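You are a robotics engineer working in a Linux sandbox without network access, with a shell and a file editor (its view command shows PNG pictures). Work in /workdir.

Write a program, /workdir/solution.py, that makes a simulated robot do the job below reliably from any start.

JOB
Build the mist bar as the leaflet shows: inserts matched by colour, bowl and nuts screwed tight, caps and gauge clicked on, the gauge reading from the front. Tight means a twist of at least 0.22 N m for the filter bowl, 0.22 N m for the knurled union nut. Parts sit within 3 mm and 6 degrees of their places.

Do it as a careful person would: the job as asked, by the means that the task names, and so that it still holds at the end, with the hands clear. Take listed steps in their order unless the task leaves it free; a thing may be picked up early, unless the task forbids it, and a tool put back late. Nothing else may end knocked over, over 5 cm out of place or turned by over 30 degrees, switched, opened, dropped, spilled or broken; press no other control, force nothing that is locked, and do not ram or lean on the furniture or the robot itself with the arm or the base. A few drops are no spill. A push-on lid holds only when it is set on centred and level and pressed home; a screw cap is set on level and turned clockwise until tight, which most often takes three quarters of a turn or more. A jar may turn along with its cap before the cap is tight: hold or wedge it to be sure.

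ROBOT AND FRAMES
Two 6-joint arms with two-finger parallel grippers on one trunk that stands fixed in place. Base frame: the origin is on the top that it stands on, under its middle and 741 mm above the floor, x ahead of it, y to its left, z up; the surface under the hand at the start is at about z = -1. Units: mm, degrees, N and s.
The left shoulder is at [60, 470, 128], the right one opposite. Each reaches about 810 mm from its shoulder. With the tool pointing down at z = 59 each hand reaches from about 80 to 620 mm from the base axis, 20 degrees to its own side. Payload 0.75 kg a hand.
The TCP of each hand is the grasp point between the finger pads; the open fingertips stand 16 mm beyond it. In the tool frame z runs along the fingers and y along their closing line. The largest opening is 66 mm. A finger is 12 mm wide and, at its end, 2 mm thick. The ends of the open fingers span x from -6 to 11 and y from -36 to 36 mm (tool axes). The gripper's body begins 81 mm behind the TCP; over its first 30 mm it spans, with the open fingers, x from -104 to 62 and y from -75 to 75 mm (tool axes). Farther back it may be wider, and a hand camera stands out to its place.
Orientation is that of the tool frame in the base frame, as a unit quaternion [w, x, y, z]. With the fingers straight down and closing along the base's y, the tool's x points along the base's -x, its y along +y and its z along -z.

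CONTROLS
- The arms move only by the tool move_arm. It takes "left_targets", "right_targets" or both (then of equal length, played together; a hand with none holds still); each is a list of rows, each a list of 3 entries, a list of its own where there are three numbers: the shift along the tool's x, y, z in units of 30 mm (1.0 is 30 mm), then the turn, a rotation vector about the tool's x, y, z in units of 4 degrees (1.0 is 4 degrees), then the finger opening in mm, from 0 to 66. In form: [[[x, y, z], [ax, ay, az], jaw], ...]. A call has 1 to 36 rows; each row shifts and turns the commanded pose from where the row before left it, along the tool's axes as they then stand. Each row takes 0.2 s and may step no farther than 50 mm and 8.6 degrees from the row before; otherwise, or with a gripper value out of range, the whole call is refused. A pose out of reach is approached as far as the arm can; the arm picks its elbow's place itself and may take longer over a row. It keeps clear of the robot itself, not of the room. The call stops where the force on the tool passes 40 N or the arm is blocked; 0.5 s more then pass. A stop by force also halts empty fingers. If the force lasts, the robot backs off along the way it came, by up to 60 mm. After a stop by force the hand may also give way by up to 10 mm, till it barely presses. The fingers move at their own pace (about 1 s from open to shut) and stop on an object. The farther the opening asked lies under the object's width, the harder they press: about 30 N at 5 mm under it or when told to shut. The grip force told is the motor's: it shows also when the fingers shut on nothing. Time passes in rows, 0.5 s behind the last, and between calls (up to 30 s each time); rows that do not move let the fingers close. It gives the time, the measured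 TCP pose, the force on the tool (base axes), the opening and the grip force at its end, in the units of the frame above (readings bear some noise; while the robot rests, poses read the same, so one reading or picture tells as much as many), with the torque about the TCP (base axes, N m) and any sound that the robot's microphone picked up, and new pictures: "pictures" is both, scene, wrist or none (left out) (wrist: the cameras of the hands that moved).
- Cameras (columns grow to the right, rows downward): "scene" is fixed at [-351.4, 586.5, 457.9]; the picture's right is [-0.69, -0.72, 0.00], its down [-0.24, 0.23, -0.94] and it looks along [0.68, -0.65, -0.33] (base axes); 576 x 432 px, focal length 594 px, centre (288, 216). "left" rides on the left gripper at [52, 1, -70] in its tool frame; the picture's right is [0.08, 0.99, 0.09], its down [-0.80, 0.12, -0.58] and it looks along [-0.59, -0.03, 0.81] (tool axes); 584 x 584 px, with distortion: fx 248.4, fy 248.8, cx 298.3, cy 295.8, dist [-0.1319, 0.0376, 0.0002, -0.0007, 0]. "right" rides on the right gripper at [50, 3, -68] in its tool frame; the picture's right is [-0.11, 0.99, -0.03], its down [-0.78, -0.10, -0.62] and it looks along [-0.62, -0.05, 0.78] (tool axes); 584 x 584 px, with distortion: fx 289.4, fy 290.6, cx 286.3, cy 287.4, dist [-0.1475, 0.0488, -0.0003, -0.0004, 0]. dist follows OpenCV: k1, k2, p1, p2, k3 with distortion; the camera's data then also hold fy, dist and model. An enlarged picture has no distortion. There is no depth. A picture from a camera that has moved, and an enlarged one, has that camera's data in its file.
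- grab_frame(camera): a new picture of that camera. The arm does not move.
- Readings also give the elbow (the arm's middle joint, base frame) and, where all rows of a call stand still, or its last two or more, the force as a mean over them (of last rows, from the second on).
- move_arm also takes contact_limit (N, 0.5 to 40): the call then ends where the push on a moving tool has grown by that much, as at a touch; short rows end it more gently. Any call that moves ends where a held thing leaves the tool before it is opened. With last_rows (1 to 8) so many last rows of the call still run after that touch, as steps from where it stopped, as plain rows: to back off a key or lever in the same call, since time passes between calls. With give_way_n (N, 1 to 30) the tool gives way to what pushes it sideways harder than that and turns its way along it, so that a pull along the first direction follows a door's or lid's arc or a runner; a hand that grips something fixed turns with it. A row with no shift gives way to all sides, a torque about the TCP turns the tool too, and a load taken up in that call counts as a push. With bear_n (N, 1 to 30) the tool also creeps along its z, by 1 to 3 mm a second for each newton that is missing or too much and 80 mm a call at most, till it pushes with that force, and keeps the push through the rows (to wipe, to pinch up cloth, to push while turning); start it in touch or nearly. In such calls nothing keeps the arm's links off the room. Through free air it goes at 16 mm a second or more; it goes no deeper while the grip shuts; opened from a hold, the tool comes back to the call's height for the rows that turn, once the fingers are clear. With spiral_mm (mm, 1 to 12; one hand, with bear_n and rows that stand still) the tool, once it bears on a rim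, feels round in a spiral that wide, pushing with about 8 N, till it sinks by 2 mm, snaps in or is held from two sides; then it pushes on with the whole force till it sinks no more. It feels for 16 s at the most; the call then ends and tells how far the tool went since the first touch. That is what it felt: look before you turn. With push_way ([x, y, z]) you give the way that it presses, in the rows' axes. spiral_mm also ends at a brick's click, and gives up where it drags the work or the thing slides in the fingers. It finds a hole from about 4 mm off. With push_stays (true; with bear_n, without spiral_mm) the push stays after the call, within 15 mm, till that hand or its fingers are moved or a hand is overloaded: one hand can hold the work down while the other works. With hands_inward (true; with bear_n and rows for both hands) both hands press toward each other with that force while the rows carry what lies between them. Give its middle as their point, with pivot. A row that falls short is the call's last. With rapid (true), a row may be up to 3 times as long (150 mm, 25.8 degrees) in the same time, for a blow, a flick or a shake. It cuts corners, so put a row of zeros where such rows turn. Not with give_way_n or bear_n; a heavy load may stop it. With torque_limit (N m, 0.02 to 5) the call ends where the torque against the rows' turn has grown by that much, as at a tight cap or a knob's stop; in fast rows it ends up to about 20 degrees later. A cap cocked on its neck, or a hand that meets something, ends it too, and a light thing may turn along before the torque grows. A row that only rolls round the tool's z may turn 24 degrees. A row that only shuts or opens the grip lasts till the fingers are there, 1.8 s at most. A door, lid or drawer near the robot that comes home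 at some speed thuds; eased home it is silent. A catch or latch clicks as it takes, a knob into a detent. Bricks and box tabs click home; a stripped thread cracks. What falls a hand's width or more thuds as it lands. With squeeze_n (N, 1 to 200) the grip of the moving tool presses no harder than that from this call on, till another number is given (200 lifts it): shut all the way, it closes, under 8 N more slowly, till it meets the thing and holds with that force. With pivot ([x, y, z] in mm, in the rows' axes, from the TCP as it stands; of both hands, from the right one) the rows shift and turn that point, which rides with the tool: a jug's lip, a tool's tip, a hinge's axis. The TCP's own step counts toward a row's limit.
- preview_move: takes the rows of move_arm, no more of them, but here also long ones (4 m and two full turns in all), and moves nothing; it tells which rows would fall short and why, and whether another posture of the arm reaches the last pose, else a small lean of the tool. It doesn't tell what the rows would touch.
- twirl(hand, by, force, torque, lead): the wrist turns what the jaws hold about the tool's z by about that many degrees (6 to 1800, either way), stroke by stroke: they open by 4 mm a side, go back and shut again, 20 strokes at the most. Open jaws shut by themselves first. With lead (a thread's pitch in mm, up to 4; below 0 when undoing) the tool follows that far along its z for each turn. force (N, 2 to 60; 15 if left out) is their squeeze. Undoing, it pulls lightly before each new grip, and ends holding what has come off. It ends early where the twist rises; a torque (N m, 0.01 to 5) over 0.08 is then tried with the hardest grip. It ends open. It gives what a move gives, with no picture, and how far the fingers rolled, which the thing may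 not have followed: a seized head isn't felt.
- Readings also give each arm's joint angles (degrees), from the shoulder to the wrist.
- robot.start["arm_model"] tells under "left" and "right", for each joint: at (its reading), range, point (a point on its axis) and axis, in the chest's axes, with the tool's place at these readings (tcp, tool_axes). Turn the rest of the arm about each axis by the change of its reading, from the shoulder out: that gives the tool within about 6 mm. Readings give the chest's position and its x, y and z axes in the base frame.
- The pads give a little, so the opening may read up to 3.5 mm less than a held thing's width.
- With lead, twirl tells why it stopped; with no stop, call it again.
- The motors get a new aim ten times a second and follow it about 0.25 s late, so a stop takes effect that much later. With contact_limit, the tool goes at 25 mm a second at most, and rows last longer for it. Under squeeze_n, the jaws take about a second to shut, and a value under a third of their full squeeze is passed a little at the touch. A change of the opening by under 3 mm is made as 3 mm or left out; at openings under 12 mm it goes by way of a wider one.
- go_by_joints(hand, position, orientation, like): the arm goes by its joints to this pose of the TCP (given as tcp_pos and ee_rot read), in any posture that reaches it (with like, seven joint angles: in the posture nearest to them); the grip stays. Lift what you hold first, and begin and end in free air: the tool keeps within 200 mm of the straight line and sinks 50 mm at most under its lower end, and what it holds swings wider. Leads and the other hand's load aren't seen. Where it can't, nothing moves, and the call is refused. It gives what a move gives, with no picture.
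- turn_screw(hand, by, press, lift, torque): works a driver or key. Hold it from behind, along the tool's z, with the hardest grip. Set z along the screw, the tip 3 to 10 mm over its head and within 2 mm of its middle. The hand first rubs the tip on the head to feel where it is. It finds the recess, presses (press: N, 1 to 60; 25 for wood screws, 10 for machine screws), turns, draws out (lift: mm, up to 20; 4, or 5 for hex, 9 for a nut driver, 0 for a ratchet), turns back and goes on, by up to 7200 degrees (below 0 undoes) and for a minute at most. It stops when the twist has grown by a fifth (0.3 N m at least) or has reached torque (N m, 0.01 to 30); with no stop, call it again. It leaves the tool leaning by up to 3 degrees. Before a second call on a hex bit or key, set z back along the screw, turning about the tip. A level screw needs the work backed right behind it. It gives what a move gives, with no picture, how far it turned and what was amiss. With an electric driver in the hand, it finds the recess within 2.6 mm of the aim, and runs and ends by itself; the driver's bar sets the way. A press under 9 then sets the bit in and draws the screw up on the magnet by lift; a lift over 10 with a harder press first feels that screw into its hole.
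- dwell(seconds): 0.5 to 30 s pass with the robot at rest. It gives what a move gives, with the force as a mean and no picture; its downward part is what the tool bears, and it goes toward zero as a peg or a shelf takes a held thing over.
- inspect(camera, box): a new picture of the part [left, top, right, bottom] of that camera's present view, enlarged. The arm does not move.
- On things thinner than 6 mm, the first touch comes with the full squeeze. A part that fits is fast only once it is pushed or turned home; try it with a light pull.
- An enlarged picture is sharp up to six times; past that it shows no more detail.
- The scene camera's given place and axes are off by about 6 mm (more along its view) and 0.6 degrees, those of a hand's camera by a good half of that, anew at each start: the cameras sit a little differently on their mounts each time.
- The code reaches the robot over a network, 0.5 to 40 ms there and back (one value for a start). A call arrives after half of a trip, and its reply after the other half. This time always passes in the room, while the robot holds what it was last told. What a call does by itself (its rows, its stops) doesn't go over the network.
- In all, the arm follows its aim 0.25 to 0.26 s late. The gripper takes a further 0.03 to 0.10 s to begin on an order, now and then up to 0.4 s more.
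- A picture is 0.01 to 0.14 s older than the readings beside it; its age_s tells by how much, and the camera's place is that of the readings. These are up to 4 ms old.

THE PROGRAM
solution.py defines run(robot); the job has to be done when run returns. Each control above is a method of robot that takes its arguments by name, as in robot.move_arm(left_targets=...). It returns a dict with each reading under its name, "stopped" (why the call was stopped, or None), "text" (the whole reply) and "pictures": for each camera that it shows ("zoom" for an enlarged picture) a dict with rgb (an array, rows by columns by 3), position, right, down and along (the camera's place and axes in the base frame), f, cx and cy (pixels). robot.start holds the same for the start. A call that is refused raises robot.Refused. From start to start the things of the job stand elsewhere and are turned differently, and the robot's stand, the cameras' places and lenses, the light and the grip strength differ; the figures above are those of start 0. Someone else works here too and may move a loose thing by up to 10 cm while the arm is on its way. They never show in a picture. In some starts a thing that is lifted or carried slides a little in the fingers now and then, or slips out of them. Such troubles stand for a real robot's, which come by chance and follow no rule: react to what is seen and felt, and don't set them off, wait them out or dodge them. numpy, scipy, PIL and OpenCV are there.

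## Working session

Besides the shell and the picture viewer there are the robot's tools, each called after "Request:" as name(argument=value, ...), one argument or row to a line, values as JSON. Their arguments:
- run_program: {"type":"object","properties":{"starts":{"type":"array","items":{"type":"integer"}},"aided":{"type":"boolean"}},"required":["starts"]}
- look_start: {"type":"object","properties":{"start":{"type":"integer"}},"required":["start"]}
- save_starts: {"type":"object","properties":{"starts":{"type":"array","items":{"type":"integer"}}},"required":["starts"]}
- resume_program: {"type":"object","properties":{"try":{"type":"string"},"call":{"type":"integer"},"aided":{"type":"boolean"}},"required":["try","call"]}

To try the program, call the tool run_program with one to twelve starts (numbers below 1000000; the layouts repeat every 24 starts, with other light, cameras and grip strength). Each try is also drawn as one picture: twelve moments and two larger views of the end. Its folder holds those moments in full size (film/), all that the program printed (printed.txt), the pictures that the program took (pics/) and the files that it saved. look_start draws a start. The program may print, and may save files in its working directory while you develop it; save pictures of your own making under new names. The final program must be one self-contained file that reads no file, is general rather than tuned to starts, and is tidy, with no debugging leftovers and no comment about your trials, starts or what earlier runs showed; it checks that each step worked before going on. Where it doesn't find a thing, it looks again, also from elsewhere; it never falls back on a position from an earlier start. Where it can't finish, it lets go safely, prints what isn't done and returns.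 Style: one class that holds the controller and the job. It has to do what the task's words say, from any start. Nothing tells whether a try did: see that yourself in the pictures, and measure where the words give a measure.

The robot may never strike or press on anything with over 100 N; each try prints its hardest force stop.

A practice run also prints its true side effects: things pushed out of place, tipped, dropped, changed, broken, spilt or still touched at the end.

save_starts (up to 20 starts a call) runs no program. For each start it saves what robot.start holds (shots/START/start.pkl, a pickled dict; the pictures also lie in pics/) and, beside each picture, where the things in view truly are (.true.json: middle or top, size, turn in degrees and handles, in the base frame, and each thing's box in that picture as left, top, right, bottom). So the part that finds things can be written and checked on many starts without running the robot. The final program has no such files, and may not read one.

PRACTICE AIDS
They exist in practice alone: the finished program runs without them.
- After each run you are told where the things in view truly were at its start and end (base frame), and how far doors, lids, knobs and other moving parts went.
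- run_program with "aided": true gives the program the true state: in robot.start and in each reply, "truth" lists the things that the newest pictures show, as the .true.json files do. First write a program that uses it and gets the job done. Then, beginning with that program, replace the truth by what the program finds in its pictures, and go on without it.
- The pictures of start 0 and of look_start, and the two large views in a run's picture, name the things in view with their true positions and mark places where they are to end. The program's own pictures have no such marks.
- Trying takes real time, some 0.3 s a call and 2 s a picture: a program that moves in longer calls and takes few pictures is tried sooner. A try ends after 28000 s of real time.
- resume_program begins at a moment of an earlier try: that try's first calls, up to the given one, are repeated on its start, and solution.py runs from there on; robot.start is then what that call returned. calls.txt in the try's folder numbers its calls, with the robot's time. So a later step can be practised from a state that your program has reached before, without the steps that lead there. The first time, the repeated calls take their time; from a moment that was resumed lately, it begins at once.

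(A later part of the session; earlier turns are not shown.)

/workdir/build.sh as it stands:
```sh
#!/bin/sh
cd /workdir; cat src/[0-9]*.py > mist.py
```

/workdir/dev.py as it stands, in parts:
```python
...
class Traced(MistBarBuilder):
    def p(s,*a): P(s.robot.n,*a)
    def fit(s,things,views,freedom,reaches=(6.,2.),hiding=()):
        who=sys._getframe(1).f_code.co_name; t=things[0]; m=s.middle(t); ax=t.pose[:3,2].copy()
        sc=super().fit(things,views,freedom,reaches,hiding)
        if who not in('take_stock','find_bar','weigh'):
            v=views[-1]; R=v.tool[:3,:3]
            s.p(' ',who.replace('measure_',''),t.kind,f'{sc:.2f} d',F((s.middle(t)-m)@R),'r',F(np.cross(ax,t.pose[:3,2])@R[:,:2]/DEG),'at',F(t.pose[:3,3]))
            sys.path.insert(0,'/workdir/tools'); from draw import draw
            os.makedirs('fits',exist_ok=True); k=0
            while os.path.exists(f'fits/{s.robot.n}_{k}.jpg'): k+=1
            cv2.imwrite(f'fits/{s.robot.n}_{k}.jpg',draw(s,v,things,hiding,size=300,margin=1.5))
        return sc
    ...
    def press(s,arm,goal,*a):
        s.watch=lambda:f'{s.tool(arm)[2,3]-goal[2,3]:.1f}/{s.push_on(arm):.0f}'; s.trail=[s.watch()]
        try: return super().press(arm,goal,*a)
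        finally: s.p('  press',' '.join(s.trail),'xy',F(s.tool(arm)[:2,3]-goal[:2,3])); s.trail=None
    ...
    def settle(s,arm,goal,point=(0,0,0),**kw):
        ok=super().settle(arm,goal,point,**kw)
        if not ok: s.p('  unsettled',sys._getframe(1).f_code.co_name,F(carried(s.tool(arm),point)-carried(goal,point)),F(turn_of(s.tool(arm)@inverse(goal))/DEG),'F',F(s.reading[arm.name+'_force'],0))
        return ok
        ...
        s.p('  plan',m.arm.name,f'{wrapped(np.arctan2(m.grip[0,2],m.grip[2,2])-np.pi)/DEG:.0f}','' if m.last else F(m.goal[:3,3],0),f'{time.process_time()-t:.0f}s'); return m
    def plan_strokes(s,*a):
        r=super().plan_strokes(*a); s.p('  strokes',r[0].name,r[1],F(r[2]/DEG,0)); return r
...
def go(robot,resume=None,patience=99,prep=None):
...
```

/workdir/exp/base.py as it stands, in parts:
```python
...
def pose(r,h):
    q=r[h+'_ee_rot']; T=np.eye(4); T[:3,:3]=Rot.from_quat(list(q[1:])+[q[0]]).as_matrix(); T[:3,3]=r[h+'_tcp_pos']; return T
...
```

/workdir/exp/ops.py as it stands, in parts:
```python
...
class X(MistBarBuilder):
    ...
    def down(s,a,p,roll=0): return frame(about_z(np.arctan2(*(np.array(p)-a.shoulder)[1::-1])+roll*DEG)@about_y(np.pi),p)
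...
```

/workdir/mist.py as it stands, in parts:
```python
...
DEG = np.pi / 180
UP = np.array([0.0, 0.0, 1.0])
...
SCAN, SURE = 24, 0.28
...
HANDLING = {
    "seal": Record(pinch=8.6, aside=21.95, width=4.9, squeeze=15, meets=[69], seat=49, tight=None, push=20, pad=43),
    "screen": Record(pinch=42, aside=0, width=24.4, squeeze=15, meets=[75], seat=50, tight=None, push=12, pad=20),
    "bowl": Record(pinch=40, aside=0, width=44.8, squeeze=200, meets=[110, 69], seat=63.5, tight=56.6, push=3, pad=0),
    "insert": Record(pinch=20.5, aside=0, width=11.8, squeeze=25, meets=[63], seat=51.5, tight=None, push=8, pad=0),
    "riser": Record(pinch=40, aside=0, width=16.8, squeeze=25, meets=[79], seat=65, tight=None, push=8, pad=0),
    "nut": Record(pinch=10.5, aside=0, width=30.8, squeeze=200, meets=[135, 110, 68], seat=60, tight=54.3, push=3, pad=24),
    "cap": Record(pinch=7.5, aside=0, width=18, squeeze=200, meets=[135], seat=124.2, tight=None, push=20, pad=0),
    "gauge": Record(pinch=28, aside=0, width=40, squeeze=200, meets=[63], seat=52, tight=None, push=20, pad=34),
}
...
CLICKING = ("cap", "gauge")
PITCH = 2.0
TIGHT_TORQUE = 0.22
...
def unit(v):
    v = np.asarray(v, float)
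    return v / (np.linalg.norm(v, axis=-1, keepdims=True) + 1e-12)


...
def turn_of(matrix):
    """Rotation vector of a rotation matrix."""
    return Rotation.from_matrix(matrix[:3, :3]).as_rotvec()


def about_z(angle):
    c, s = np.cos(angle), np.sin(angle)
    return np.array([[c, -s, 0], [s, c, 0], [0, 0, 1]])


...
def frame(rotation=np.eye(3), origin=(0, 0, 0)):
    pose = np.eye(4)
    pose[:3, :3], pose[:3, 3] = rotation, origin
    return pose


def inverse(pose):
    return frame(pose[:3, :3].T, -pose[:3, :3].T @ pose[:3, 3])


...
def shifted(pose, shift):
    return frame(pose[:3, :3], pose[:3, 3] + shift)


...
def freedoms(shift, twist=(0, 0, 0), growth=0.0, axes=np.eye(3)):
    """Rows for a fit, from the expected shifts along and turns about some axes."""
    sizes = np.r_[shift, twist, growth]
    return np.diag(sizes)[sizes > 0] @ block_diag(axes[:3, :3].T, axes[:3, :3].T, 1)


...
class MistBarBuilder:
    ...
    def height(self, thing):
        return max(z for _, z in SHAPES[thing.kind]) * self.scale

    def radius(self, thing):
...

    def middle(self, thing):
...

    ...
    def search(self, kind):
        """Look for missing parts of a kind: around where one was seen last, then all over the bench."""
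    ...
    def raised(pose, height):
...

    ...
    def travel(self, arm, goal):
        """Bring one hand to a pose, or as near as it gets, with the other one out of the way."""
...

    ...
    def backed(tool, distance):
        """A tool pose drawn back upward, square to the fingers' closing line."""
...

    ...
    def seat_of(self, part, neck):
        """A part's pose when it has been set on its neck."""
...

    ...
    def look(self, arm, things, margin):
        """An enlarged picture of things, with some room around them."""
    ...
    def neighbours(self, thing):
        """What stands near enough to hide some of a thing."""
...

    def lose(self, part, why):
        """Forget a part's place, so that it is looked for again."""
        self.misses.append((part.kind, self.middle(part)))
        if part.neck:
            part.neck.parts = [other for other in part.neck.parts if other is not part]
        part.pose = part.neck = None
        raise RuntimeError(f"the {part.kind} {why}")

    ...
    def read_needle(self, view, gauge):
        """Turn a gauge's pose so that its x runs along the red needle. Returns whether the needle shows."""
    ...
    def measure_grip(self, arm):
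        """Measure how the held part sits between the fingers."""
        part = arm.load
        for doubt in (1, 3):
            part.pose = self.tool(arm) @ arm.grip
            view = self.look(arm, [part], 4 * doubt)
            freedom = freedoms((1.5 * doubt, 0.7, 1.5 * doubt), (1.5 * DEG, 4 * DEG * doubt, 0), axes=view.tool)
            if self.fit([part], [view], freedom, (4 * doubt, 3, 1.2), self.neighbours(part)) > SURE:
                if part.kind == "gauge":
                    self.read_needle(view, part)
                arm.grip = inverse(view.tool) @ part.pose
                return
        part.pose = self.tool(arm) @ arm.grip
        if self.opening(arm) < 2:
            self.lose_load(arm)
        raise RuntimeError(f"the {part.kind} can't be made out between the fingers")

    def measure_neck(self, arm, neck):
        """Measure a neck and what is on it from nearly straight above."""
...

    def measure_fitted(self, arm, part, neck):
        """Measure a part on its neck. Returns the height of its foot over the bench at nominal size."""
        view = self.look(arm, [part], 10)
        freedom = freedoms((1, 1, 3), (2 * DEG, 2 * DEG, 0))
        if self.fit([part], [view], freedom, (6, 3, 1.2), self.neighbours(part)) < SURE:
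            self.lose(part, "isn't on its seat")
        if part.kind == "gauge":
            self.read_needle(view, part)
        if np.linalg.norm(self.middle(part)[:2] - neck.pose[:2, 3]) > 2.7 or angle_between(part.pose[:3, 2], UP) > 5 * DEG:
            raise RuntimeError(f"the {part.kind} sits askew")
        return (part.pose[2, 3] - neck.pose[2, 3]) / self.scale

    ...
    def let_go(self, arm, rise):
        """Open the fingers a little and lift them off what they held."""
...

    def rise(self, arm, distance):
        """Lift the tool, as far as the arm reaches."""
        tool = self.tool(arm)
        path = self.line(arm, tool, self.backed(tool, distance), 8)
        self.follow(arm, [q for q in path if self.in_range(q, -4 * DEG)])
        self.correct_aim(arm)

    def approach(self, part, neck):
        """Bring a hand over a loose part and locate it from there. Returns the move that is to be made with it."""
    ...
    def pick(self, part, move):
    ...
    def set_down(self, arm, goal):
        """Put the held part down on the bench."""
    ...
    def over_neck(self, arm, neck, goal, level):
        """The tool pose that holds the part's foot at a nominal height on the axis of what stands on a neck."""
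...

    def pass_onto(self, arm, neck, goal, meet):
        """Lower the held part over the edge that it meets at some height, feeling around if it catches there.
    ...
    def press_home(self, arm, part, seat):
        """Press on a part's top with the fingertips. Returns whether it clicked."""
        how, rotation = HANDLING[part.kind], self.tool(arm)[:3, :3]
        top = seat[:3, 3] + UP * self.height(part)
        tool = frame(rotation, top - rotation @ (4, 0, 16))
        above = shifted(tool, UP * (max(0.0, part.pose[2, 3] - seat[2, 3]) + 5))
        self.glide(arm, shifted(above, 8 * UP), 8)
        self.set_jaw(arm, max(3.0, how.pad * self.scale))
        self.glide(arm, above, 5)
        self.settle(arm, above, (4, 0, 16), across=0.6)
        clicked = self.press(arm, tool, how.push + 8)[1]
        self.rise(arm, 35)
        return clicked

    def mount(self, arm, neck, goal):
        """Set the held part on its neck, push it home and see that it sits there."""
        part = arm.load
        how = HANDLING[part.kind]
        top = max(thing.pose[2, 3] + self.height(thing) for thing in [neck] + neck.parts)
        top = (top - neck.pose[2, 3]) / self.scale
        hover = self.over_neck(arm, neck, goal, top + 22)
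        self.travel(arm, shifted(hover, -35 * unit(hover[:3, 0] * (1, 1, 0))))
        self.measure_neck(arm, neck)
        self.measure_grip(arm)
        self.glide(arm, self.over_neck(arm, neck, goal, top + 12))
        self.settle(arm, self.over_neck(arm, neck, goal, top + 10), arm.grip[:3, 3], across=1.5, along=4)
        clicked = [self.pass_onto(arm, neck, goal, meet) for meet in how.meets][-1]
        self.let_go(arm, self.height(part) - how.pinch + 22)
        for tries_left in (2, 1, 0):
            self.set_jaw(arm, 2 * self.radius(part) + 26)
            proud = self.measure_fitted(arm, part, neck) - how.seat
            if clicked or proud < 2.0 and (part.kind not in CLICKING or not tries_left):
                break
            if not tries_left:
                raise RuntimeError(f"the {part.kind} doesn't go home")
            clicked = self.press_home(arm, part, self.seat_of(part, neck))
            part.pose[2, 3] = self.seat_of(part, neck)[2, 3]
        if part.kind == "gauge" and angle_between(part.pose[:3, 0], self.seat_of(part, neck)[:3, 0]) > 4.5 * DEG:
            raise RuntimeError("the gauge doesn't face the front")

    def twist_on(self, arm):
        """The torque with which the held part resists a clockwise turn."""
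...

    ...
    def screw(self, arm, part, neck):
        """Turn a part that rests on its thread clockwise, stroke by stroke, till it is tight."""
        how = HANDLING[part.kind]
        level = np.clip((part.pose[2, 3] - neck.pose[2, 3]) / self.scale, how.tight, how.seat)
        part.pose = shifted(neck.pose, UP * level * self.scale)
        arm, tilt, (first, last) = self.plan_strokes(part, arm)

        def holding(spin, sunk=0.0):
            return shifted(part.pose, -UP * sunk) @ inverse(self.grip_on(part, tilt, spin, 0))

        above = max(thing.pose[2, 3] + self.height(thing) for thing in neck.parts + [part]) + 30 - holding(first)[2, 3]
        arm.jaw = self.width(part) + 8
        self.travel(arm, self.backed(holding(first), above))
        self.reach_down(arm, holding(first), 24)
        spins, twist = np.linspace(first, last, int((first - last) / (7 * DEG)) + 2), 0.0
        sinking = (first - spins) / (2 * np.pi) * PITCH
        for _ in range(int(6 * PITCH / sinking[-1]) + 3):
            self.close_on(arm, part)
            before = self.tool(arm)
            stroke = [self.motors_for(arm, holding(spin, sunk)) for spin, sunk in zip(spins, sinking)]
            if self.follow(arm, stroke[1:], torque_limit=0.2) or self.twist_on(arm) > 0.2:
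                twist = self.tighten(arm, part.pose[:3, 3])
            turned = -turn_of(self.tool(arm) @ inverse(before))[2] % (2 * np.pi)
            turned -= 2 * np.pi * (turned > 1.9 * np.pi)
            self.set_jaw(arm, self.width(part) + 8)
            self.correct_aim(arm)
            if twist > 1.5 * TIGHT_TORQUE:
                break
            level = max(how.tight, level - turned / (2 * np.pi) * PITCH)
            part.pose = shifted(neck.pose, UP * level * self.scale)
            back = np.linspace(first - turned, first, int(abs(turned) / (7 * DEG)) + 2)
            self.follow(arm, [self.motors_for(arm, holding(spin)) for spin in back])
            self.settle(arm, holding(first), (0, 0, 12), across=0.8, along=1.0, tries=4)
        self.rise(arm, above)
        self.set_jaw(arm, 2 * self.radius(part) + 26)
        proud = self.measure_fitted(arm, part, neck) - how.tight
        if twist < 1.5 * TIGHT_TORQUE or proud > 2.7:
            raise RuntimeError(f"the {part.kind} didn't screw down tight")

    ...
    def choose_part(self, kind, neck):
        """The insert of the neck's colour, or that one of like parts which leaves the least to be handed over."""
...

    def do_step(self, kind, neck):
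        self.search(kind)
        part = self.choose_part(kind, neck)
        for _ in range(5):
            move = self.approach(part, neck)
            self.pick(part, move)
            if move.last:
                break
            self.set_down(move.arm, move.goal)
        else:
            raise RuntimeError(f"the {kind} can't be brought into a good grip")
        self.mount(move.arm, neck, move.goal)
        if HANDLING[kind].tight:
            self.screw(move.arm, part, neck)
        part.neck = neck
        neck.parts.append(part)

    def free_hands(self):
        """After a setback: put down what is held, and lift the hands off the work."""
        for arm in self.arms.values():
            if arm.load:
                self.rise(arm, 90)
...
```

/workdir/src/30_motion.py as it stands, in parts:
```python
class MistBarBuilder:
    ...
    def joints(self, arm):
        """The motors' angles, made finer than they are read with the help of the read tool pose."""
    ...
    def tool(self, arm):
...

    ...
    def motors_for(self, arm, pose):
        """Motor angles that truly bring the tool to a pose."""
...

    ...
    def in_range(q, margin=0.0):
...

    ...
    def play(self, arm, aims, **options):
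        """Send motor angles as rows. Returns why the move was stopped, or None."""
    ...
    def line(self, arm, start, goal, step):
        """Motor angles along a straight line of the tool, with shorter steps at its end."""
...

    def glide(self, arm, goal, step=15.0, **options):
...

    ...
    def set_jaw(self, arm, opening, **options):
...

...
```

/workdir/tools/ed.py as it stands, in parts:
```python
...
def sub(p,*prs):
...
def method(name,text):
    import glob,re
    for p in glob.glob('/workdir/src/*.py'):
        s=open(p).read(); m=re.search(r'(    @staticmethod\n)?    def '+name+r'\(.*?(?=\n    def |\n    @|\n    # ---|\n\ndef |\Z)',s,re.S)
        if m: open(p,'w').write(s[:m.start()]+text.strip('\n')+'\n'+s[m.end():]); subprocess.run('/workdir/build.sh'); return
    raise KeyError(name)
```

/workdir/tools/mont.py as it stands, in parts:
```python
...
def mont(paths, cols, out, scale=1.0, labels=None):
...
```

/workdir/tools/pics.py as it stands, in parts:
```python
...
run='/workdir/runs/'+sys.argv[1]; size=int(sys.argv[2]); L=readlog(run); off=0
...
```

```bash
cd /workdir && python3 tools/sum.py 032; grep -E "press|tighten|fitted|strokes" runs/032_start0/out.txt | cut -c1-170
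```

```text
== 032_start0 nut2@478 nut2@575
   531 fitted nut 0.30 d1.2,-0.1,-2.3 r-0.3,-3.7; 570 T nut2 19/0.50; 574 fitted nut 0.43 d1.1,0.0,-2.6 r-0.1,0.8; 
   574 SETBACK nut2 "the nut didn't screw down tight"); 577 locate nut 0.40 d0.6,0.4,6.2 r0.0,0.0; 584 stopped in row 5 (right hand): the force on the tool passed its limit at 53 N (the reading; 586 stopped in row 7 (right hand): the held thing left the tool; the commanded pose is now the; 
   586 SETBACK nut2 'the nut slipped out of the fingers'); 586 END 7 167s clock 878.0
511   press 10.4/-3 6.7/4 4.8/4 3.4/3 2.1/-0 2.1/2 1.3/4 -4.0/-0 -4.1/2 xy -0.4,-0.9
516   press 10.2/2 3.8/3 0.2/3 -1.7/-4 xy -0.5,-0.3
527   press 11.6/3 7.1/3 5.1/4 4.2/3 3.7/2 -0.4/4 -1.1/0 -1.1/10 -1.1/5 xy -0.3,-0.3
531   fitted nut 0.30 d 1.2,-0.1,-2.3 r -0.3,-3.7 at 274.2,-40.1,62.1
531   strokes right 0 310,70
570   tighten 0/-0.32 -1/0.00 -0/0.21 1/0.26 3/0.26 4/0.29 6/0.33 8/0.32 10/0.38 12/0.41 14/0.42 16/0.43 19/0.50 17/-0.12 o 30.0
574   fitted nut 0.43 d 1.1,0.0,-2.6 r -0.1,0.8 at 275.6,-40.3,58.1
```

```bash
cd /workdir && python3 - <<'E'
import sys; sys.path.insert(0,'/workdir/tools')
from ed import *
method('measure_fitted','''
    def in_line(self, part, neck):
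        """Whether a part stands upright on its neck's axis, at least as low as where it meets it."""
        return (np.linalg.norm(self.middle(part)[:2] - neck.pose[:2, 3]) < 3 and part.pose[2, 2] > np.cos(6 * DEG)
                and self.level(part, neck) < HANDLING[part.kind].meets[-1] + 3)

    def level(self, part, neck):
        """The height of a part's foot over the bench, at nominal size."""
        return (part.pose[2, 3] - neck.pose[2, 3]) / self.scale

    def measure_fitted(self, arm, part, neck):
        """See that a part stands on its neck, and measure its level there."""
        self.set_jaw(arm, 2 * self.radius(part) + 16)
        view, hiding = self.look(arm, [part], 10), self.neighbours(part)
        if self.fit([part], [view], freedoms((0.7, 0.7, 2), (DEG, DEG, 0)), (6, 3, 1.2), hiding) < SURE - 0.05:
            self.lose(part, "isn't on its seat")
        if part.kind == "gauge":
            self.read_needle(view, part)
        if not self.in_line(part, neck):
            raise RuntimeError(f"the {part.kind} sits askew")
        if HANDLING[part.kind].tight:
            part.pose = shifted(neck.pose, UP * self.level(part, neck) * self.scale)
            self.fit([part], [view], freedoms((0.15, 0.4, 3), axes=view.tool), (4, 1.5), hiding)
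        return self.level(part, neck)
''')
method('mount','''
    def mount(self, arm, neck, goal):
        """Set the held part on its neck and push it down. Returns whether it clicked."""
        part = arm.load
        how = HANDLING[part.kind]
        top = max(self.level(thing, neck) + self.height(thing) / self.scale for thing in [neck] + neck.parts)
        hover = self.over_neck(arm, neck, goal, top + 22)
        self.travel(arm, shifted(hover, -35 * unit(hover[:3, 0] * (1, 1, 0))))
        self.measure_neck(arm, neck)
        self.measure_grip(arm)
        self.glide(arm, self.over_neck(arm, neck, goal, top + 12))
        self.settle(arm, self.over_neck(arm, neck, goal, top + 10), arm.grip[:3, 3], across=1.5, along=4)
        clicked = [self.pass_onto(arm, neck, goal, meet) for meet in how.meets][-1]
        self.let_go(arm, self.height(part) - how.pinch + 18)
        return clicked

    def send_home(self, arm, part, neck, clicked):
        """Look at a part on its neck, and press on it till it is down on its seat."""
        for tries_left in (2, 1, 0):
            proud = self.measure_fitted(arm, part, neck) - HANDLING[part.kind].seat
            if clicked or proud < 2.0 and (part.kind not in CLICKING or not tries_left):
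                return
            if tries_left:
                clicked = self.press_home(arm, part, self.seat_of(part, neck))
        raise RuntimeError(f"the {part.kind} doesn't go home")
''')
sub('80',('''        clicked = self.press(arm, tool, how.push + 8)[1]
        self.rise(arm, 35)''','''        left, clicked = self.press(arm, tool, how.push + 6)
        part.pose[2, 3] = seat[2, 3] + left
        self.rise(arm, 30)'''),
('level = np.clip((part.pose[2, 3] - neck.pose[2, 3]) / self.scale, how.tight, how.seat)','level = np.clip(self.level(part, neck), how.tight, how.seat)'),
('''        self.rise(arm, above)
        self.set_jaw(arm, 2 * self.radius(part) + 26)
        proud = self.measure_fitted(arm, part, neck) - how.tight
        if twist < 1.5 * TIGHT_TORQUE or proud > 2.7:''','''        self.rise(arm, 28)
        proud = min(level + 1, self.measure_fitted(arm, part, neck)) - how.tight
        self.rise(arm, above - 28)
        if twist < 1.5 * TIGHT_TORQUE or proud > 2.5:'''),
('''        part.pose = shifted(neck.pose, UP * level * self.scale)
        arm, tilt, (first''','''        part.pose = shifted(neck.pose, UP * level * self.scale)
        top = max(thing.pose[2, 3] + self.height(thing) for thing in neck.parts + [part]) + 32
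        self.rise(arm, top - self.tool(arm)[2, 3])
        arm, tilt, (first'''),
('''        above = max(thing.pose[2, 3] + self.height(thing) for thing in neck.parts + [part]) + 30 - holding(first)[2, 3]
''',''),('self.backed(holding(first), above)','self.raised(holding(first), top)'),('self.rise(arm, above - 28)','self.rise(arm, top - self.tool(arm)[2, 3])'),
('''        path = self.line(arm, tool, self.backed(tool, distance), 8)
''','''        path = self.line(arm, tool, self.backed(tool, distance), 8) if distance > 3 else []
'''))
method('do_step','''
    def do_step(self, kind, neck):
        self.search(kind)
        part, clicked = self.choose_part(kind, neck), False
        for _ in range(5):
            move = self.approach(part, neck)
            if self.in_line(part, neck):
                break
            self.pick(part, move)
            if move.last:
                clicked = self.mount(move.arm, neck, move.goal)
                break
            self.set_down(move.arm, move.goal)
        else:
            raise RuntimeError(f"the {kind} can't be brought into a good grip")
        self.send_home(move.arm, part, neck, clicked)
        if HANDLING[kind].tight:
            self.screw(move.arm, part, neck)
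        part.neck = neck
        neck.parts.append(part)
''')
sub('dev.py',('''    def plan_strokes''','''    def read_needle(s,view,g):
        a=g.pose[:3,0].copy(); ok=super().read_needle(view,g); s.p('  needle',ok,f'{np.cross(a,g.pose[:3,0])[2]/DEG:.1f} off {np.cross(s.seat_of(g,s.necks[1])[:3,0],g.pose[:3,0])[2]/DEG:.1f}'); return ok
    def plan_strokes'''))
E
```

```text
(no output)
```

Request:
resume_program(
  try="031_start0",
  call=478,
)

```text
start 0: the program ran to its end; ended at 1442 s after 523 calls; force stops 0; side effects: none; picture: runs/033_start0/film.png
truly, at the start (base frame, mm): filter seal middle [212.0, 324.0, 23.0], turned -161.0 degrees; filter screen middle [427.0, 164.0, 29.0], turned 101.0 degrees; flow insert middle [198.0, -338.0, 23.0], turned -68.0 degrees; riser tube middle [351.0, -60.0, 34.0], turned -122.0 degrees; flow insert middle [246.0, -218.0, 23.0], turned -67.0 degrees; riser tube middle [154.0, -38.0, 34.0], turned 45.0 degrees; flow insert middle [211.0, -279.0, 23.0], turned -130.0 degrees; riser tube middle [528.0, -279.0, 34.0], turned -95.0 degrees; filter bowl middle [295.0, 355.0, 33.0], turned -109.0 degrees; pressure gauge middle [319.0, 146.0, 18.0], turned -30.0 degrees; knurled union nut middle [346.0, -241.0, 19.0], turned 122.0 degrees; mist cap middle [282.0, -235.0, 19.0], turned -11.0 degrees; knurled union nut middle [326.0, -311.0, 19.0], turned -35.0 degrees; mist cap middle [274.0, -293.0, 19.0], turned 137.0 degrees; knurled union nut middle [312.0, -372.0, 19.0], turned 91.0 degrees; mist cap middle [241.0, -348.0, 19.0], turned -161.0 degrees
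truly, at the end (base frame, mm): filter seal middle [269.0, 90.0, 53.0], turned 174.0 degrees; riser tube middle [271.0, -101.0, 99.0], turned -101.0 degrees; riser tube middle [270.0, -39.0, 99.0], turned 18.0 degrees; riser tube middle [273.0, -163.0, 99.0], turned 35.0 degrees; filter bowl middle [269.0, 90.0, 86.0], turned -129.0 degrees; pressure gauge middle [270.0, 22.0, 70.0], turned -89.0 degrees; knurled union nut middle [271.0, -39.0, 63.0], turned 177.0 degrees; mist cap middle [271.0, -101.0, 135.0], turned -45.0 degrees; knurled union nut middle [271.0, -101.0, 63.0], turned 27.0 degrees; mist cap middle [273.0, -163.0, 135.0], turned 163.0 degrees; knurled union nut middle [272.0, -163.0, 63.0], turned 164.0 degrees; mist cap middle [270.0, -39.0, 135.0], turned -130.0 degrees; thumb nut middle [240.0, 742.0, 112.0], turned -89.0 degrees; outlet parts board middle [293.0, -298.0, 9.0], turned -101.0 degrees; filter parts board middle [253.0, 284.0, 14.0], turned -90.0 degrees; pump cover middle [240.0, 800.0, 93.0], turned -89.0 degrees
```

```bash
cd /workdir && python3 tools/sum.py 033; grep -E "press|tighten|fitted|strokes|needle" runs/033_start0/out.txt | cut -c1-170
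```

```text
== 033_start0 nut2@478 nut3@584 nut4@713 cap2@822x2 cap3@876 cap4@904x2 gau1@958
   534 fitted nut 0.31 d1.1,0.3,-1.6 r-0.5,-3.1; 579 T nut2 16/0.52; 708 T nut3 17/0.47; 817 T nut4 25/0.46; 821 fitted nut 0.20 d-0.2,0.1,1.4 r0.0,0.0; 861 fitted cap 0.66 d-1.1,-0.0,-6.2 r0.0,-1.0; 872 snap; 899 snap; 943 fitted cap 0.70 d-0.6,0.1,-4.0 r0.3,-0.7; 954 snap; 995 snap; 1001 END 0 705s clock 1441.7
506   press 10.7/3 6.2/3 4.0/3 3.5/4 0.7/4 0.5/0 xy -1.1,-0.9
516   press 10.2/4 5.7/4 4.2/4 3.1/4 2.1/3 -0.0/4 -0.0/0 xy 0.1,-0.3
530   press 12.3/5 10.1/2 8.4/4 5.8/1 4.0/4 2.0/3 1.2/6 0.4/3 -1.0/6 -1.0/6 -1.0/11 -1.0/2 xy -0.1,-0.3
534   fitted nut 0.31 d 1.1,0.3,-1.6 r -0.5,-3.1 at 274.0,-39.8,61.4
534   fitted nut 0.32 d 0.1,-0.0,1.8 r 0.0,0.0 at 274.7,-39.5,59.6
535   strokes right 0 240,0
579   tighten 0/-0.28 -1/0.00 0/0.19 1/0.24 3/0.25 5/0.29 7/0.33 8/0.33 10/0.34 12/0.30 14/0.37 16/0.52 16/-0.10 o 29.7
583   fitted nut 0.38 d 0.1,-0.1,0.9 r -0.0,0.5 at 274.8,-39.6,54.1
583   fitted nut 0.35 d 0.1,-0.1,-0.1 r 0.0,0.0 at 274.9,-39.5,54.2
608   press 10.0/2 8.1/2 7.0/4 5.9/5 3.8/4 0.7/4 0.7/-0 xy -1.7,-0.0
617   press 10.6/3 8.5/4 6.8/4 4.6/4 2.6/5 0.7/4 0.7/-1 xy 0.3,0.0
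628   press 10.9/2 8.7/4 7.3/3 4.9/4 2.8/4 0.5/4 -0.2/10 -0.8/14 -0.8/0 xy 0.5,0.1
632   fitted nut 0.39 d 0.5,0.2,-0.6 r -0.2,0.6 at 274.8,-101.5,59.6
632   fitted nut 0.34 d 0.1,-0.2,0.1 r 0.0,0.0 at 274.9,-101.3,59.5
633   strokes right 0 230,130
708   tighten 0/-0.29 -0/0.05 0/0.24 2/0.20 3/0.28 5/0.29 7/0.32 8/0.34 10/0.32 12/0.38 14/0.41 17/0.47 16/-0.17 o 29.7
712   fitted nut 0.35 d 0.0,-0.7,0.0 r 0.1,0.5 at 275.5,-101.2,54.1
712   fitted nut 0.33 d -0.1,-0.7,0.1 r 0.0,0.0 at 275.5,-101.0,54.0
737   press 10.0/2 6.4/3 4.1/4 2.1/4 0.7/5 0.4/0 xy -0.1,-0.1
743   press 10.2/4 5.8/5 2.6/3 -0.8/5 -1.5/-0 xy -0.5,0.0
759   press 12.1/-3 10.1/1 8.4/4 6.5/3 4.3/4 2.3/4 -0.3/4 -1.4/4 -1.4/3 -1.4/10 -1.4/2 xy -0.5,0.1
763   fitted nut 0.39 d 0.8,-0.0,-0.4 r -0.1,0.7 at 275.1,-163.6,59.9
763   fitted nut 0.36 d 0.8,0.4,-0.0 r 0.0,0.0 at 275.3,-163.4,59.9
764   strokes right 0 290,70
817   tighten 0/-0.25 -0/0.01 1/0.16 2/0.28 3/0.27 5/0.30 7/0.34 8/0.31 10/0.38 12/0.38 14/0.41 17/0.41 19/0.39 22/0.44 25/0.46 24/-0.09 o 30.0
821   fitted nut 0.31 d 1.5,0.3,0.3 r -1.5,0.3 at 274.5,-162.8,54.9
821   fitted nut 0.20 d -0.2,0.1,1.4 r 0.0,0.0 at 276.3,-162.8,53.6
857   press 13.6/1 11.5/3 10.2/3 7.4/3 7.1/3 6.5/8 6.2/9 5.9/9 5.8/15 0.6/15 0.6/22 -1.1/22 -1.6/20 -6.5/20 -6.0/3 xy 0.3,-0.4
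861   fitted cap 0.66 d -1.1,-0.0,-6.2 r 0.0,-1.0 at 275.0,-38.7,125.5
873   press 5.3/-2 4.1/4 1.6/5 1.5/11 1.5/15 1.3/15 1.3/16 1.3/18 0.3/24 0.3/-1 xy -0.1,0.1
876   fitted cap 0.72 d 0.2,-0.2,1.6 r 0.0,0.1 at 275.1,-38.9,124.1
900   press 13.5/-1 11.3/4 9.8/4 7.7/2 7.3/6 2.2/6 0.5/15 0.5/13 -0.3/16 -0.3/6 xy 0.8,0.3
904   fitted cap 0.68 d 0.5,-0.1,-0.3 r -0.1,-0.3 at 275.3,-101.2,124.1
939   press 13.6/-1 11.3/2 9.3/5 7.6/4 6.4/5 6.0/5 1.8/6 -0.9/12 -0.9/15 -0.9/18 -1.0/20 -1.0/18 -1.8/19 -2.7/21 -2.8/21 -4.6/23 -4.5/5 xy -0.0,-0.5
943   fitted cap 0.70 d -0.6,0.1,-4.0 r 0.3,-0.7 at 276.2,-162.6,125.0
955   press 4.7/4 2.1/4 1.0/9 1.0/9 0.9/14 0.9/15 0.9/20 -0.2/26 -0.2/4 xy 0.2,0.3
958   fitted cap 0.70 d -0.1,-0.0,1.3 r -0.2,0.2 at 276.2,-162.6,124.1
961   needle True -14.1 off 49.0
963   needle True -0.2 off 48.9
973   needle True -0.0 off 48.9
976   needle True 0.1 off 0.1
982   needle True 0.1 off -0.0
996   press 15.1/0 14.9/4 11.5/2 8.9/3 7.6/4 5.7/5 3.9/3 1.5/3 0.1/9 0.1/8 0.1/10 -0.0/17 -0.9/21 -1.0/-0 xy 0.2,-0.3
1000   fitted gauge 0.60 d -0.0,-0.0,0.1 r -0.5,-0.4 at 274.5,21.5,50.3
1000   needle True -0.1 off -0.4
```

```bash
cd /workdir
python3 - <<'E'
import sys; sys.path.insert(0,'/workdir/tools')
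from mont import *
mont([f'/workdir/runs/033_start0/fits/{k}.jpg' for k in ('534_0','583_1','763_1','821_0','821_1')],5,'/workdir/viz/m.png',.85,list('abcde'))
E
```

```text
(no output)
```

View /workdir/viz/m.png

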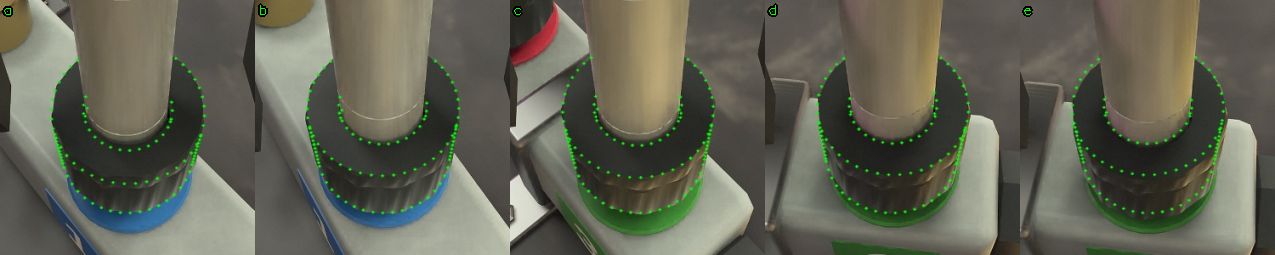

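```bash
cd /workdir && python3 - <<'E'
import sys; sys.path.insert(0,'/workdir/tools')
from ed import *
method('tighten','''
    def tighten(self, arm, axis, drag):
        """Turn on in small steps till the twist is well beyond tight. Returns the highest twist felt beyond the drag."""
        start, lead = self.tool(arm), arm.aim - self.joints(arm)
        pivot, twist, angle, turned, step = frame(origin=axis), 0.0, 0.0, 0.0, 1.2 * DEG
        for _ in range(24):
            angle += step
            q = self.motors_for(arm, pivot @ frame(about_z(-angle)) @ inverse(pivot) @ start)
            if not self.in_range(q, -4 * DEG) or self.play(arm, [q + lead] * 3):
                break
            twist = max(twist, self.twist_on(arm) - drag)
            if twist > 1.7 * TIGHT_TORQUE or angle > 10 * DEG and twist < 0.6 * TIGHT_TORQUE:
                break
            before, turned = turned, -turn_of(self.tool(arm) @ inverse(start))[2]
            step = np.clip(0.6 * DEG + turned - before, 0.7 * DEG, 3 * DEG)
        self.play(arm, [self.joints(arm) + lead] * 2)
        return twist
''')
sub('80',('''        sinking = (first - spins) / (2 * np.pi) * PITCH
''','''        sinking, drags = (first - spins) / (2 * np.pi) * PITCH, [0.05]
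'''),
('''torque_limit=0.2) or self.twist_on(arm) > 0.2:
                twist = self.tighten(arm, part.pose[:3, 3])
''','''torque_limit=0.2) or self.twist_on(arm) > np.median(drags) + 0.15:
                twist = self.tighten(arm, part.pose[:3, 3], np.median(drags))
            else:
                drags.append(self.twist_on(arm))
'''),
('''        if self.fit([part], [view], freedoms((0.7, 0.7, 2), (DEG, DEG, 0)), (6, 3, 1.2), hiding) < SURE - 0.05:
            self.lose''','''        if self.fit([part], [view], freedoms((0.7, 0.7, 2), (DEG, DEG, 0)), (6, 3, 1.2), hiding) < self.sure(part):
            self.lose'''),
('self.neighbours(part)) > SURE:','self.neighbours(part)) > self.sure(part):'),
('''    def lose(self''','''    @staticmethod
    def sure(part):
        """The score from which a part counts as seen on the bar or in the hand, where a dark nut shows poorly."""
        return SURE - (0.1 if part.kind == "nut" else 0.02)

    def lose(self'''),
('self.press(arm, tool, how.push + 6)','self.press(arm, tool, 24 if how.push > 8 else 10)'))
sub('07',('seat=124.2, tight=None, push=20','seat=124.2, tight=None, push=10'),('seat=52, tight=None, push=20','seat=52, tight=None, push=14'))
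E
cat > solution.py <<'E'
import sys; sys.path.insert(0,'/workdir')
from dev import *
def run(robot): go(robot,patience=4)
E
```

```text
(no output)
```

Request:
run_program(
  starts=[1,3,12,13,14,8],
)

```text
start 1: the program ran to its end; ended at 1096 s after 899 calls; force stops 6, the hardest at 40 N; side effects: none; picture: runs/034_start1/film.png
truly, at the start (base frame, mm): filter seal middle [488.0, -421.0, 19.0], turned 153.0 degrees; filter screen middle [627.0, -98.0, 26.0], turned 55.0 degrees; flow insert middle [438.0, 355.0, 19.0], turned -145.0 degrees; riser tube middle [522.0, 219.0, 31.0], turned 57.0 degrees; flow insert middle [427.0, 230.0, 19.0], turned 141.0 degrees; riser tube middle [227.0, 130.0, 31.0], turned -74.0 degrees; flow insert middle [432.0, 292.0, 19.0], turned 84.0 degrees; riser tube middle [534.0, 172.0, 31.0], turned -122.0 degrees; filter bowl middle [402.0, -404.0, 30.0], turned 23.0 degrees; pressure gauge middle [369.0, -162.0, 14.0], turned 69.0 degrees; knurled union nut middle [319.0, 240.0, 15.0], turned -53.0 degrees; mist cap middle [359.0, 239.0, 16.0], turned 180.0 degrees; knurled union nut middle [334.0, 316.0, 15.0], turned 177.0 degrees; mist cap middle [385.0, 288.0, 16.0], turned 53.0 degrees; knurled union nut middle [311.0, 366.0, 15.0], turned 163.0 degrees; mist cap middle [384.0, 371.0, 16.0], turned 117.0 degrees
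truly, at the end (base frame, mm): filter seal middle [418.0, -142.0, 51.0], turned -174.0 degrees; riser tube middle [411.0, 125.0, 100.0], turned 44.0 degrees; flow insert middle [413.0, 59.0, 64.0], turned 131.0 degrees; riser tube middle [413.0, 59.0, 100.0], turned 96.0 degrees; flow insert middle [411.0, 125.0, 64.0], turned 65.0 degrees; riser tube middle [415.0, -5.0, 100.0], turned -160.0 degrees; filter bowl middle [417.0, -142.0, 87.0], turned -173.0 degrees; pressure gauge middle [369.0, -162.0, 14.0], turned 69.0 degrees; knurled union nut middle [414.0, -6.0, 69.0], turned 131.0 degrees; mist cap middle [358.0, 240.0, 16.0], turned -180.0 degrees; knurled union nut middle [333.0, 316.0, 15.0], turned 177.0 degrees; mist cap middle [384.0, 288.0, 16.0], turned 54.0 degrees; knurled union nut middle [310.0, 367.0, 15.0], turned 164.0 degrees; mist cap middle [383.0, 372.0, 16.0], turned 117.0 degrees; leaflet middle [189.0, -115.0, 121.0], turned 83.0 degrees; filter parts board middle [458.0, -367.0, 10.0], turned 70.0 degrees
Setback: the insert sits askew
Setback: the nut catches on its way down
Setback: the nut slipped out of the fingers
Setback: no hand can take the nut where it is
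Setback: no hand can take the nut where it is

start 3: the program ran to its end; ended at 682 s after 493 calls; force stops 0; side effects: none; picture: runs/034_start3/film.png
truly, at the start (base frame, mm): filter seal middle [205.0, 285.0, 15.0], turned -132.0 degrees; filter screen middle [416.0, 227.0, 22.0], turned 12.0 degrees; flow insert middle [346.0, -413.0, 15.0], turned 35.0 degrees; riser tube middle [351.0, -81.0, 27.0], turned 106.0 degrees; flow insert middle [289.0, -304.0, 15.0], turned -118.0 degrees; riser tube middle [243.0, -147.0, 0.0], turned 20.0 degrees; flow insert middle [318.0, -359.0, 15.0], turned -82.0 degrees; riser tube middle [304.0, -562.0, 27.0], turned 3.0 degrees; filter bowl middle [307.0, 264.0, 26.0], turned -19.0 degrees; pressure gauge middle [304.0, 93.0, 10.0], turned 78.0 degrees; knurled union nut middle [401.0, -252.0, 11.0], turned -157.0 degrees; mist cap middle [345.0, -277.0, 12.0], turned -165.0 degrees; knurled union nut middle [434.0, -313.0, 11.0], turned 150.0 degrees; mist cap middle [372.0, -341.0, 12.0], turned -91.0 degrees; knurled union nut middle [447.0, -364.0, 11.0], turned 102.0 degrees; mist cap middle [387.0, -397.0, 12.0], turned -63.0 degrees
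truly, at the end (base frame, mm): filter seal middle [254.0, 43.0, 60.0], turned -142.0 degrees; filter screen middle [416.0, 227.0, 22.0], turned 12.0 degrees; flow insert middle [346.0, -413.0, 15.0], turned 35.0 degrees; riser tube middle [351.0, -81.0, 27.0], turned 106.0 degrees; flow insert middle [289.0, -304.0, 15.0], turned -118.0 degrees; riser tube middle [243.0, -147.0, 0.0], turned 20.0 degrees; flow insert middle [318.0, -359.0, 15.0], turned -82.0 degrees; riser tube middle [304.0, -562.0, 27.0], turned 3.0 degrees; filter bowl middle [301.0, 246.0, 26.0], turned -104.0 degrees; pressure gauge middle [304.0, 93.0, 10.0], turned 78.0 degrees; knurled union nut middle [401.0, -252.0, 11.0], turned -157.0 degrees; mist cap middle [345.0, -277.0, 12.0], turned -165.0 degrees; knurled union nut middle [434.0, -313.0, 11.0], turned 150.0 degrees; mist cap middle [372.0, -341.0, 12.0], turned -91.0 degrees; knurled union nut middle [447.0, -364.0, 11.0], turned 102.0 degrees; mist cap middle [387.0, -397.0, 12.0], turned -63.0 degrees
Setback: the seal isn't on its seat
Setback: a seal isn't found
Setback: a seal isn't found
Setback: a seal isn't found

start 12: the program ran to its end; ended at 1538 s after 1145 calls; force stops 0; side effects: none; picture: runs/034_start12/film.png
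truly, at the start (base frame, mm): filter seal middle [126.0, -321.0, 15.0], turned -64.0 degrees; filter screen middle [-91.0, -267.0, 21.0], turned -97.0 degrees; flow insert middle [307.0, 195.0, 15.0], turned 94.0 degrees; riser tube middle [246.0, -44.0, 26.0], turned -113.0 degrees; flow insert middle [260.0, 95.0, 15.0], turned 168.0 degrees; riser tube middle [79.0, 35.0, 26.0], turned -121.0 degrees; flow insert middle [305.0, 159.0, 15.0], turned -42.0 degrees; riser tube middle [88.0, 244.0, 26.0], turned 121.0 degrees; filter bowl middle [76.0, -271.0, 25.0], turned 51.0 degrees; pressure gauge middle [19.0, -168.0, 10.0], turned -90.0 degrees; knurled union nut middle [175.0, 144.0, 11.0], turned 160.0 degrees; mist cap middle [225.0, 117.0, 12.0], turned 2.0 degrees; knurled union nut middle [210.0, 206.0, 11.0], turned 66.0 degrees; mist cap middle [258.0, 185.0, 12.0], turned 118.0 degrees; knurled union nut middle [217.0, 266.0, 11.0], turned -34.0 degrees; mist cap middle [282.0, 242.0, 12.0], turned -34.0 degrees
truly, at the end (base frame, mm): filter seal middle [92.0, -162.0, 45.0], turned 25.0 degrees; flow insert middle [122.0, -39.0, 56.0], turned 62.0 degrees; riser tube middle [122.0, -39.0, 91.0], turned -131.0 degrees; flow insert middle [137.0, 20.0, 56.0], turned 144.0 degrees; riser tube middle [137.0, 20.0, 91.0], turned 146.0 degrees; flow insert middle [151.0, 79.0, 56.0], turned -76.0 degrees; riser tube middle [152.0, 79.0, 91.0], turned 107.0 degrees; filter bowl middle [92.0, -162.0, 78.0], turned 177.0 degrees; pressure gauge middle [108.0, -98.0, 61.0], turned 77.0 degrees; knurled union nut middle [151.0, 79.0, 55.0], turned 68.0 degrees; mist cap middle [122.0, -39.0, 125.0], turned -57.0 degrees; knurled union nut middle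 [122.0, -39.0, 55.0], turned 6.0 degrees; mist cap middle [137.0, 20.0, 125.0], turned 29.0 degrees; knurled union nut middle [137.0, 20.0, 55.0], turned -57.0 degrees; mist cap middle [152.0, 79.0, 125.0], turned -64.0 degrees; outlet parts board middle [227.0, 191.0, 2.0], turned 67.0 degrees
Setback: the fingers are held up on their way down

start 13: the program ran to its end; ended at 1784 s after 1202 calls; force stops 0; side effects: none; picture: runs/034_start13/film.png
truly, at the start (base frame, mm): filter seal middle [296.0, 354.0, 16.0], turned -20.0 degrees; filter screen middle [163.0, 111.0, 4.0], turned -96.0 degrees; flow insert middle [81.0, -279.0, 16.0], turned 92.0 degrees; riser tube middle [362.0, -220.0, 28.0], turned 95.0 degrees; flow insert middle [116.0, -160.0, 16.0], turned 159.0 degrees; riser tube middle [417.0, -174.0, 28.0], turned -123.0 degrees; flow insert middle [99.0, -220.0, 16.0], turned 0.0 degrees; riser tube middle [104.0, -305.0, 11.0], turned 159.0 degrees; filter bowl middle [384.0, 463.0, 16.0], turned 75.0 degrees; pressure gauge middle [334.0, 240.0, 30.0], turned -97.0 degrees; knurled union nut middle [233.0, -206.0, 12.0], turned -31.0 degrees; mist cap middle [171.0, -163.0, 13.0], turned -81.0 degrees; knurled union nut middle [217.0, -265.0, 12.0], turned -45.0 degrees; mist cap middle [145.0, -234.0, 13.0], turned 15.0 degrees; knurled union nut middle [205.0, -316.0, 12.0], turned -29.0 degrees; mist cap middle [157.0, -290.0, 13.0], turned 93.0 degrees
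truly, at the end (base frame, mm): filter seal middle [263.0, 159.0, 47.0], turned -47.0 degrees; riser tube middle [219.0, -35.0, 96.0], turned 110.0 degrees; riser tube middle [233.0, 28.0, 96.0], turned -91.0 degrees; riser tube middle [205.0, -98.0, 96.0], turned 14.0 degrees; filter bowl middle [263.0, 160.0, 83.0], turned 133.0 degrees; pressure gauge middle [247.0, 91.0, 65.0], turned -102.0 degrees; knurled union nut middle [233.0, 28.0, 59.0], turned 141.0 degrees; mist cap middle [219.0, -35.0, 133.0], turned -88.0 degrees; knurled union nut middle [219.0, -35.0, 59.0], turned -33.0 degrees; mist cap middle [233.0, 28.0, 133.0], turned 118.0 degrees; knurled union nut middle [205.0, -98.0, 59.0], turned 0.0 degrees; mist cap middle [205.0, -98.0, 133.0], turned 106.0 degrees; filter parts board middle [315.0, 299.0, 7.0], turned -117.0 degrees; thumb nut middle [384.0, 798.0, 101.0], turned -103.0 degrees; outlet parts board middle [184.0, -245.0, 2.0], turned -106.0 degrees
Setback: the insert can't be made out between the fingers
Setback: the fingers are held up on their way down

start 14: the program ran to its end; ended at 2161 s after 1494 calls; force stops 0; side effects: none; picture: runs/034_start14/film.png
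truly, at the start (base frame, mm): filter seal middle [227.0, 398.0, 23.0], turned 3.0 degrees; filter screen middle [94.0, 91.0, 30.0], turned 156.0 degrees; flow insert middle [109.0, -285.0, 23.0], turned -72.0 degrees; riser tube middle [372.0, -441.0, 35.0], turned -178.0 degrees; flow insert middle [186.0, -163.0, 23.0], turned 31.0 degrees; riser tube middle [378.0, 51.0, 35.0], turned -10.0 degrees; flow insert middle [134.0, -229.0, 23.0], turned -81.0 degrees; riser tube middle [445.0, -160.0, 35.0], turned 28.0 degrees; filter bowl middle [336.0, 421.0, 28.0], turned 107.0 degrees; pressure gauge middle [248.0, 257.0, 28.0], turned 76.0 degrees; knurled union nut middle [273.0, -230.0, 19.0], turned 5.0 degrees; mist cap middle [218.0, -203.0, 20.0], turned -66.0 degrees; knurled union nut middle [239.0, -269.0, 19.0], turned -151.0 degrees; mist cap middle [191.0, -262.0, 20.0], turned 125.0 degrees; knurled union nut middle [208.0, -326.0, 19.0], turned 12.0 degrees; mist cap middle [155.0, -311.0, 20.0], turned -138.0 degrees
truly, at the end (base frame, mm): filter seal middle [277.0, 169.0, 54.0], turned -33.0 degrees; riser tube middle [267.0, -93.0, 103.0], turned -125.0 degrees; flow insert middle [270.0, -29.0, 67.0], turned 25.0 degrees; riser tube middle [273.0, 35.0, 103.0], turned -25.0 degrees; riser tube middle [270.0, -29.0, 103.0], turned 53.0 degrees; filter bowl middle [277.0, 169.0, 89.0], turned 87.0 degrees; pressure gauge middle [278.0, 90.0, 75.0], turned -81.0 degrees; knurled union nut middle [268.0, -93.0, 66.0], turned -46.0 degrees; mist cap middle [267.0, -93.0, 139.0], turned -52.0 degrees; knurled union nut middle [270.0, -29.0, 66.0], turned 130.0 degrees; mist cap middle [270.0, -29.0, 139.0], turned 129.0 degrees; knurled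 union nut middle [272.0, 35.0, 66.0], turned 180.0 degrees; mist cap middle [273.0, 36.0, 140.0], turned 75.0 degrees; outlet parts board middle [214.0, -268.0, 9.0], turned -114.0 degrees; filter parts board middle [245.0, 341.0, 14.0], turned -118.0 degrees
Setback: the nut doesn't go home
Setback: the gauge isn't on its seat
Setback: a gauge isn't found
Setback: no hand can take the gauge where it is

start 8: the program ran to its end; ended at 1072 s after 779 calls; force stops 0; side effects: none; picture: runs/034_start8/film.png
truly, at the start (base frame, mm): filter seal middle [299.0, 279.0, 22.0], turned -73.0 degrees; filter screen middle [22.0, 155.0, 28.0], turned -39.0 degrees; flow insert middle [171.0, -364.0, 22.0], turned 145.0 degrees; riser tube middle [384.0, 32.0, 33.0], turned -137.0 degrees; flow insert middle [135.0, -251.0, 22.0], turned -126.0 degrees; riser tube middle [100.0, -89.0, 33.0], turned 147.0 degrees; flow insert middle [162.0, -304.0, 22.0], turned 117.0 degrees; riser tube middle [394.0, -327.0, 33.0], turned -133.0 degrees; filter bowl middle [440.0, 415.0, 22.0], turned 109.0 degrees; pressure gauge middle [388.0, 201.0, 35.0], turned 74.0 degrees; knurled union nut middle [281.0, -233.0, 17.0], turned 166.0 degrees; mist cap middle [199.0, -237.0, 18.0], turned -116.0 degrees; knurled union nut middle [267.0, -290.0, 17.0], turned -74.0 degrees; mist cap middle [225.0, -294.0, 18.0], turned -27.0 degrees; knurled union nut middle [280.0, -349.0, 17.0], turned -82.0 degrees; mist cap middle [218.0, -360.0, 18.0], turned -26.0 degrees
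truly, at the end (base frame, mm): filter seal middle [235.0, 171.0, 52.0], turned -93.0 degrees; riser tube middle [225.0, 39.0, 100.0], turned -155.0 degrees; riser tube middle [220.0, -40.0, 104.0], turned 153.0 degrees; riser tube middle [215.0, -88.0, 100.0], turned -82.0 degrees; filter bowl middle [235.0, 170.0, 87.0], turned -10.0 degrees; pressure gauge middle [388.0, 201.0, 35.0], turned 74.0 degrees; knurled union nut middle [225.0, 38.0, 63.0], turned -15.0 degrees; mist cap middle [197.0, -238.0, 18.0], turned -116.0 degrees; knurled union nut middle [266.0, -291.0, 17.0], turned -74.0 degrees; mist cap middle [224.0, -295.0, 18.0], turned -27.0 degrees; knurled union nut middle [220.0, -29.0, 69.0], turned -25.0 degrees; mist cap middle [217.0, -362.0, 18.0], turned -25.0 degrees; outlet parts board middle [246.0, -291.0, 8.0], turned -81.0 degrees; filter parts board middle [344.0, 241.0, 12.0], turned -86.0 degrees; leaflet middle [563.0, -58.0, 133.0], turned -91.0 degrees; thumb nut middle [264.0, 824.0, 101.0], turned -94.0 degrees
Setback: the insert can't be made out between the fingers
Setback: the insert can't be made out between the fingers
Setback: the nut isn't on its seat
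Setback: no hand can take the nut where it is
Setback: no hand can take the nut where it is
```

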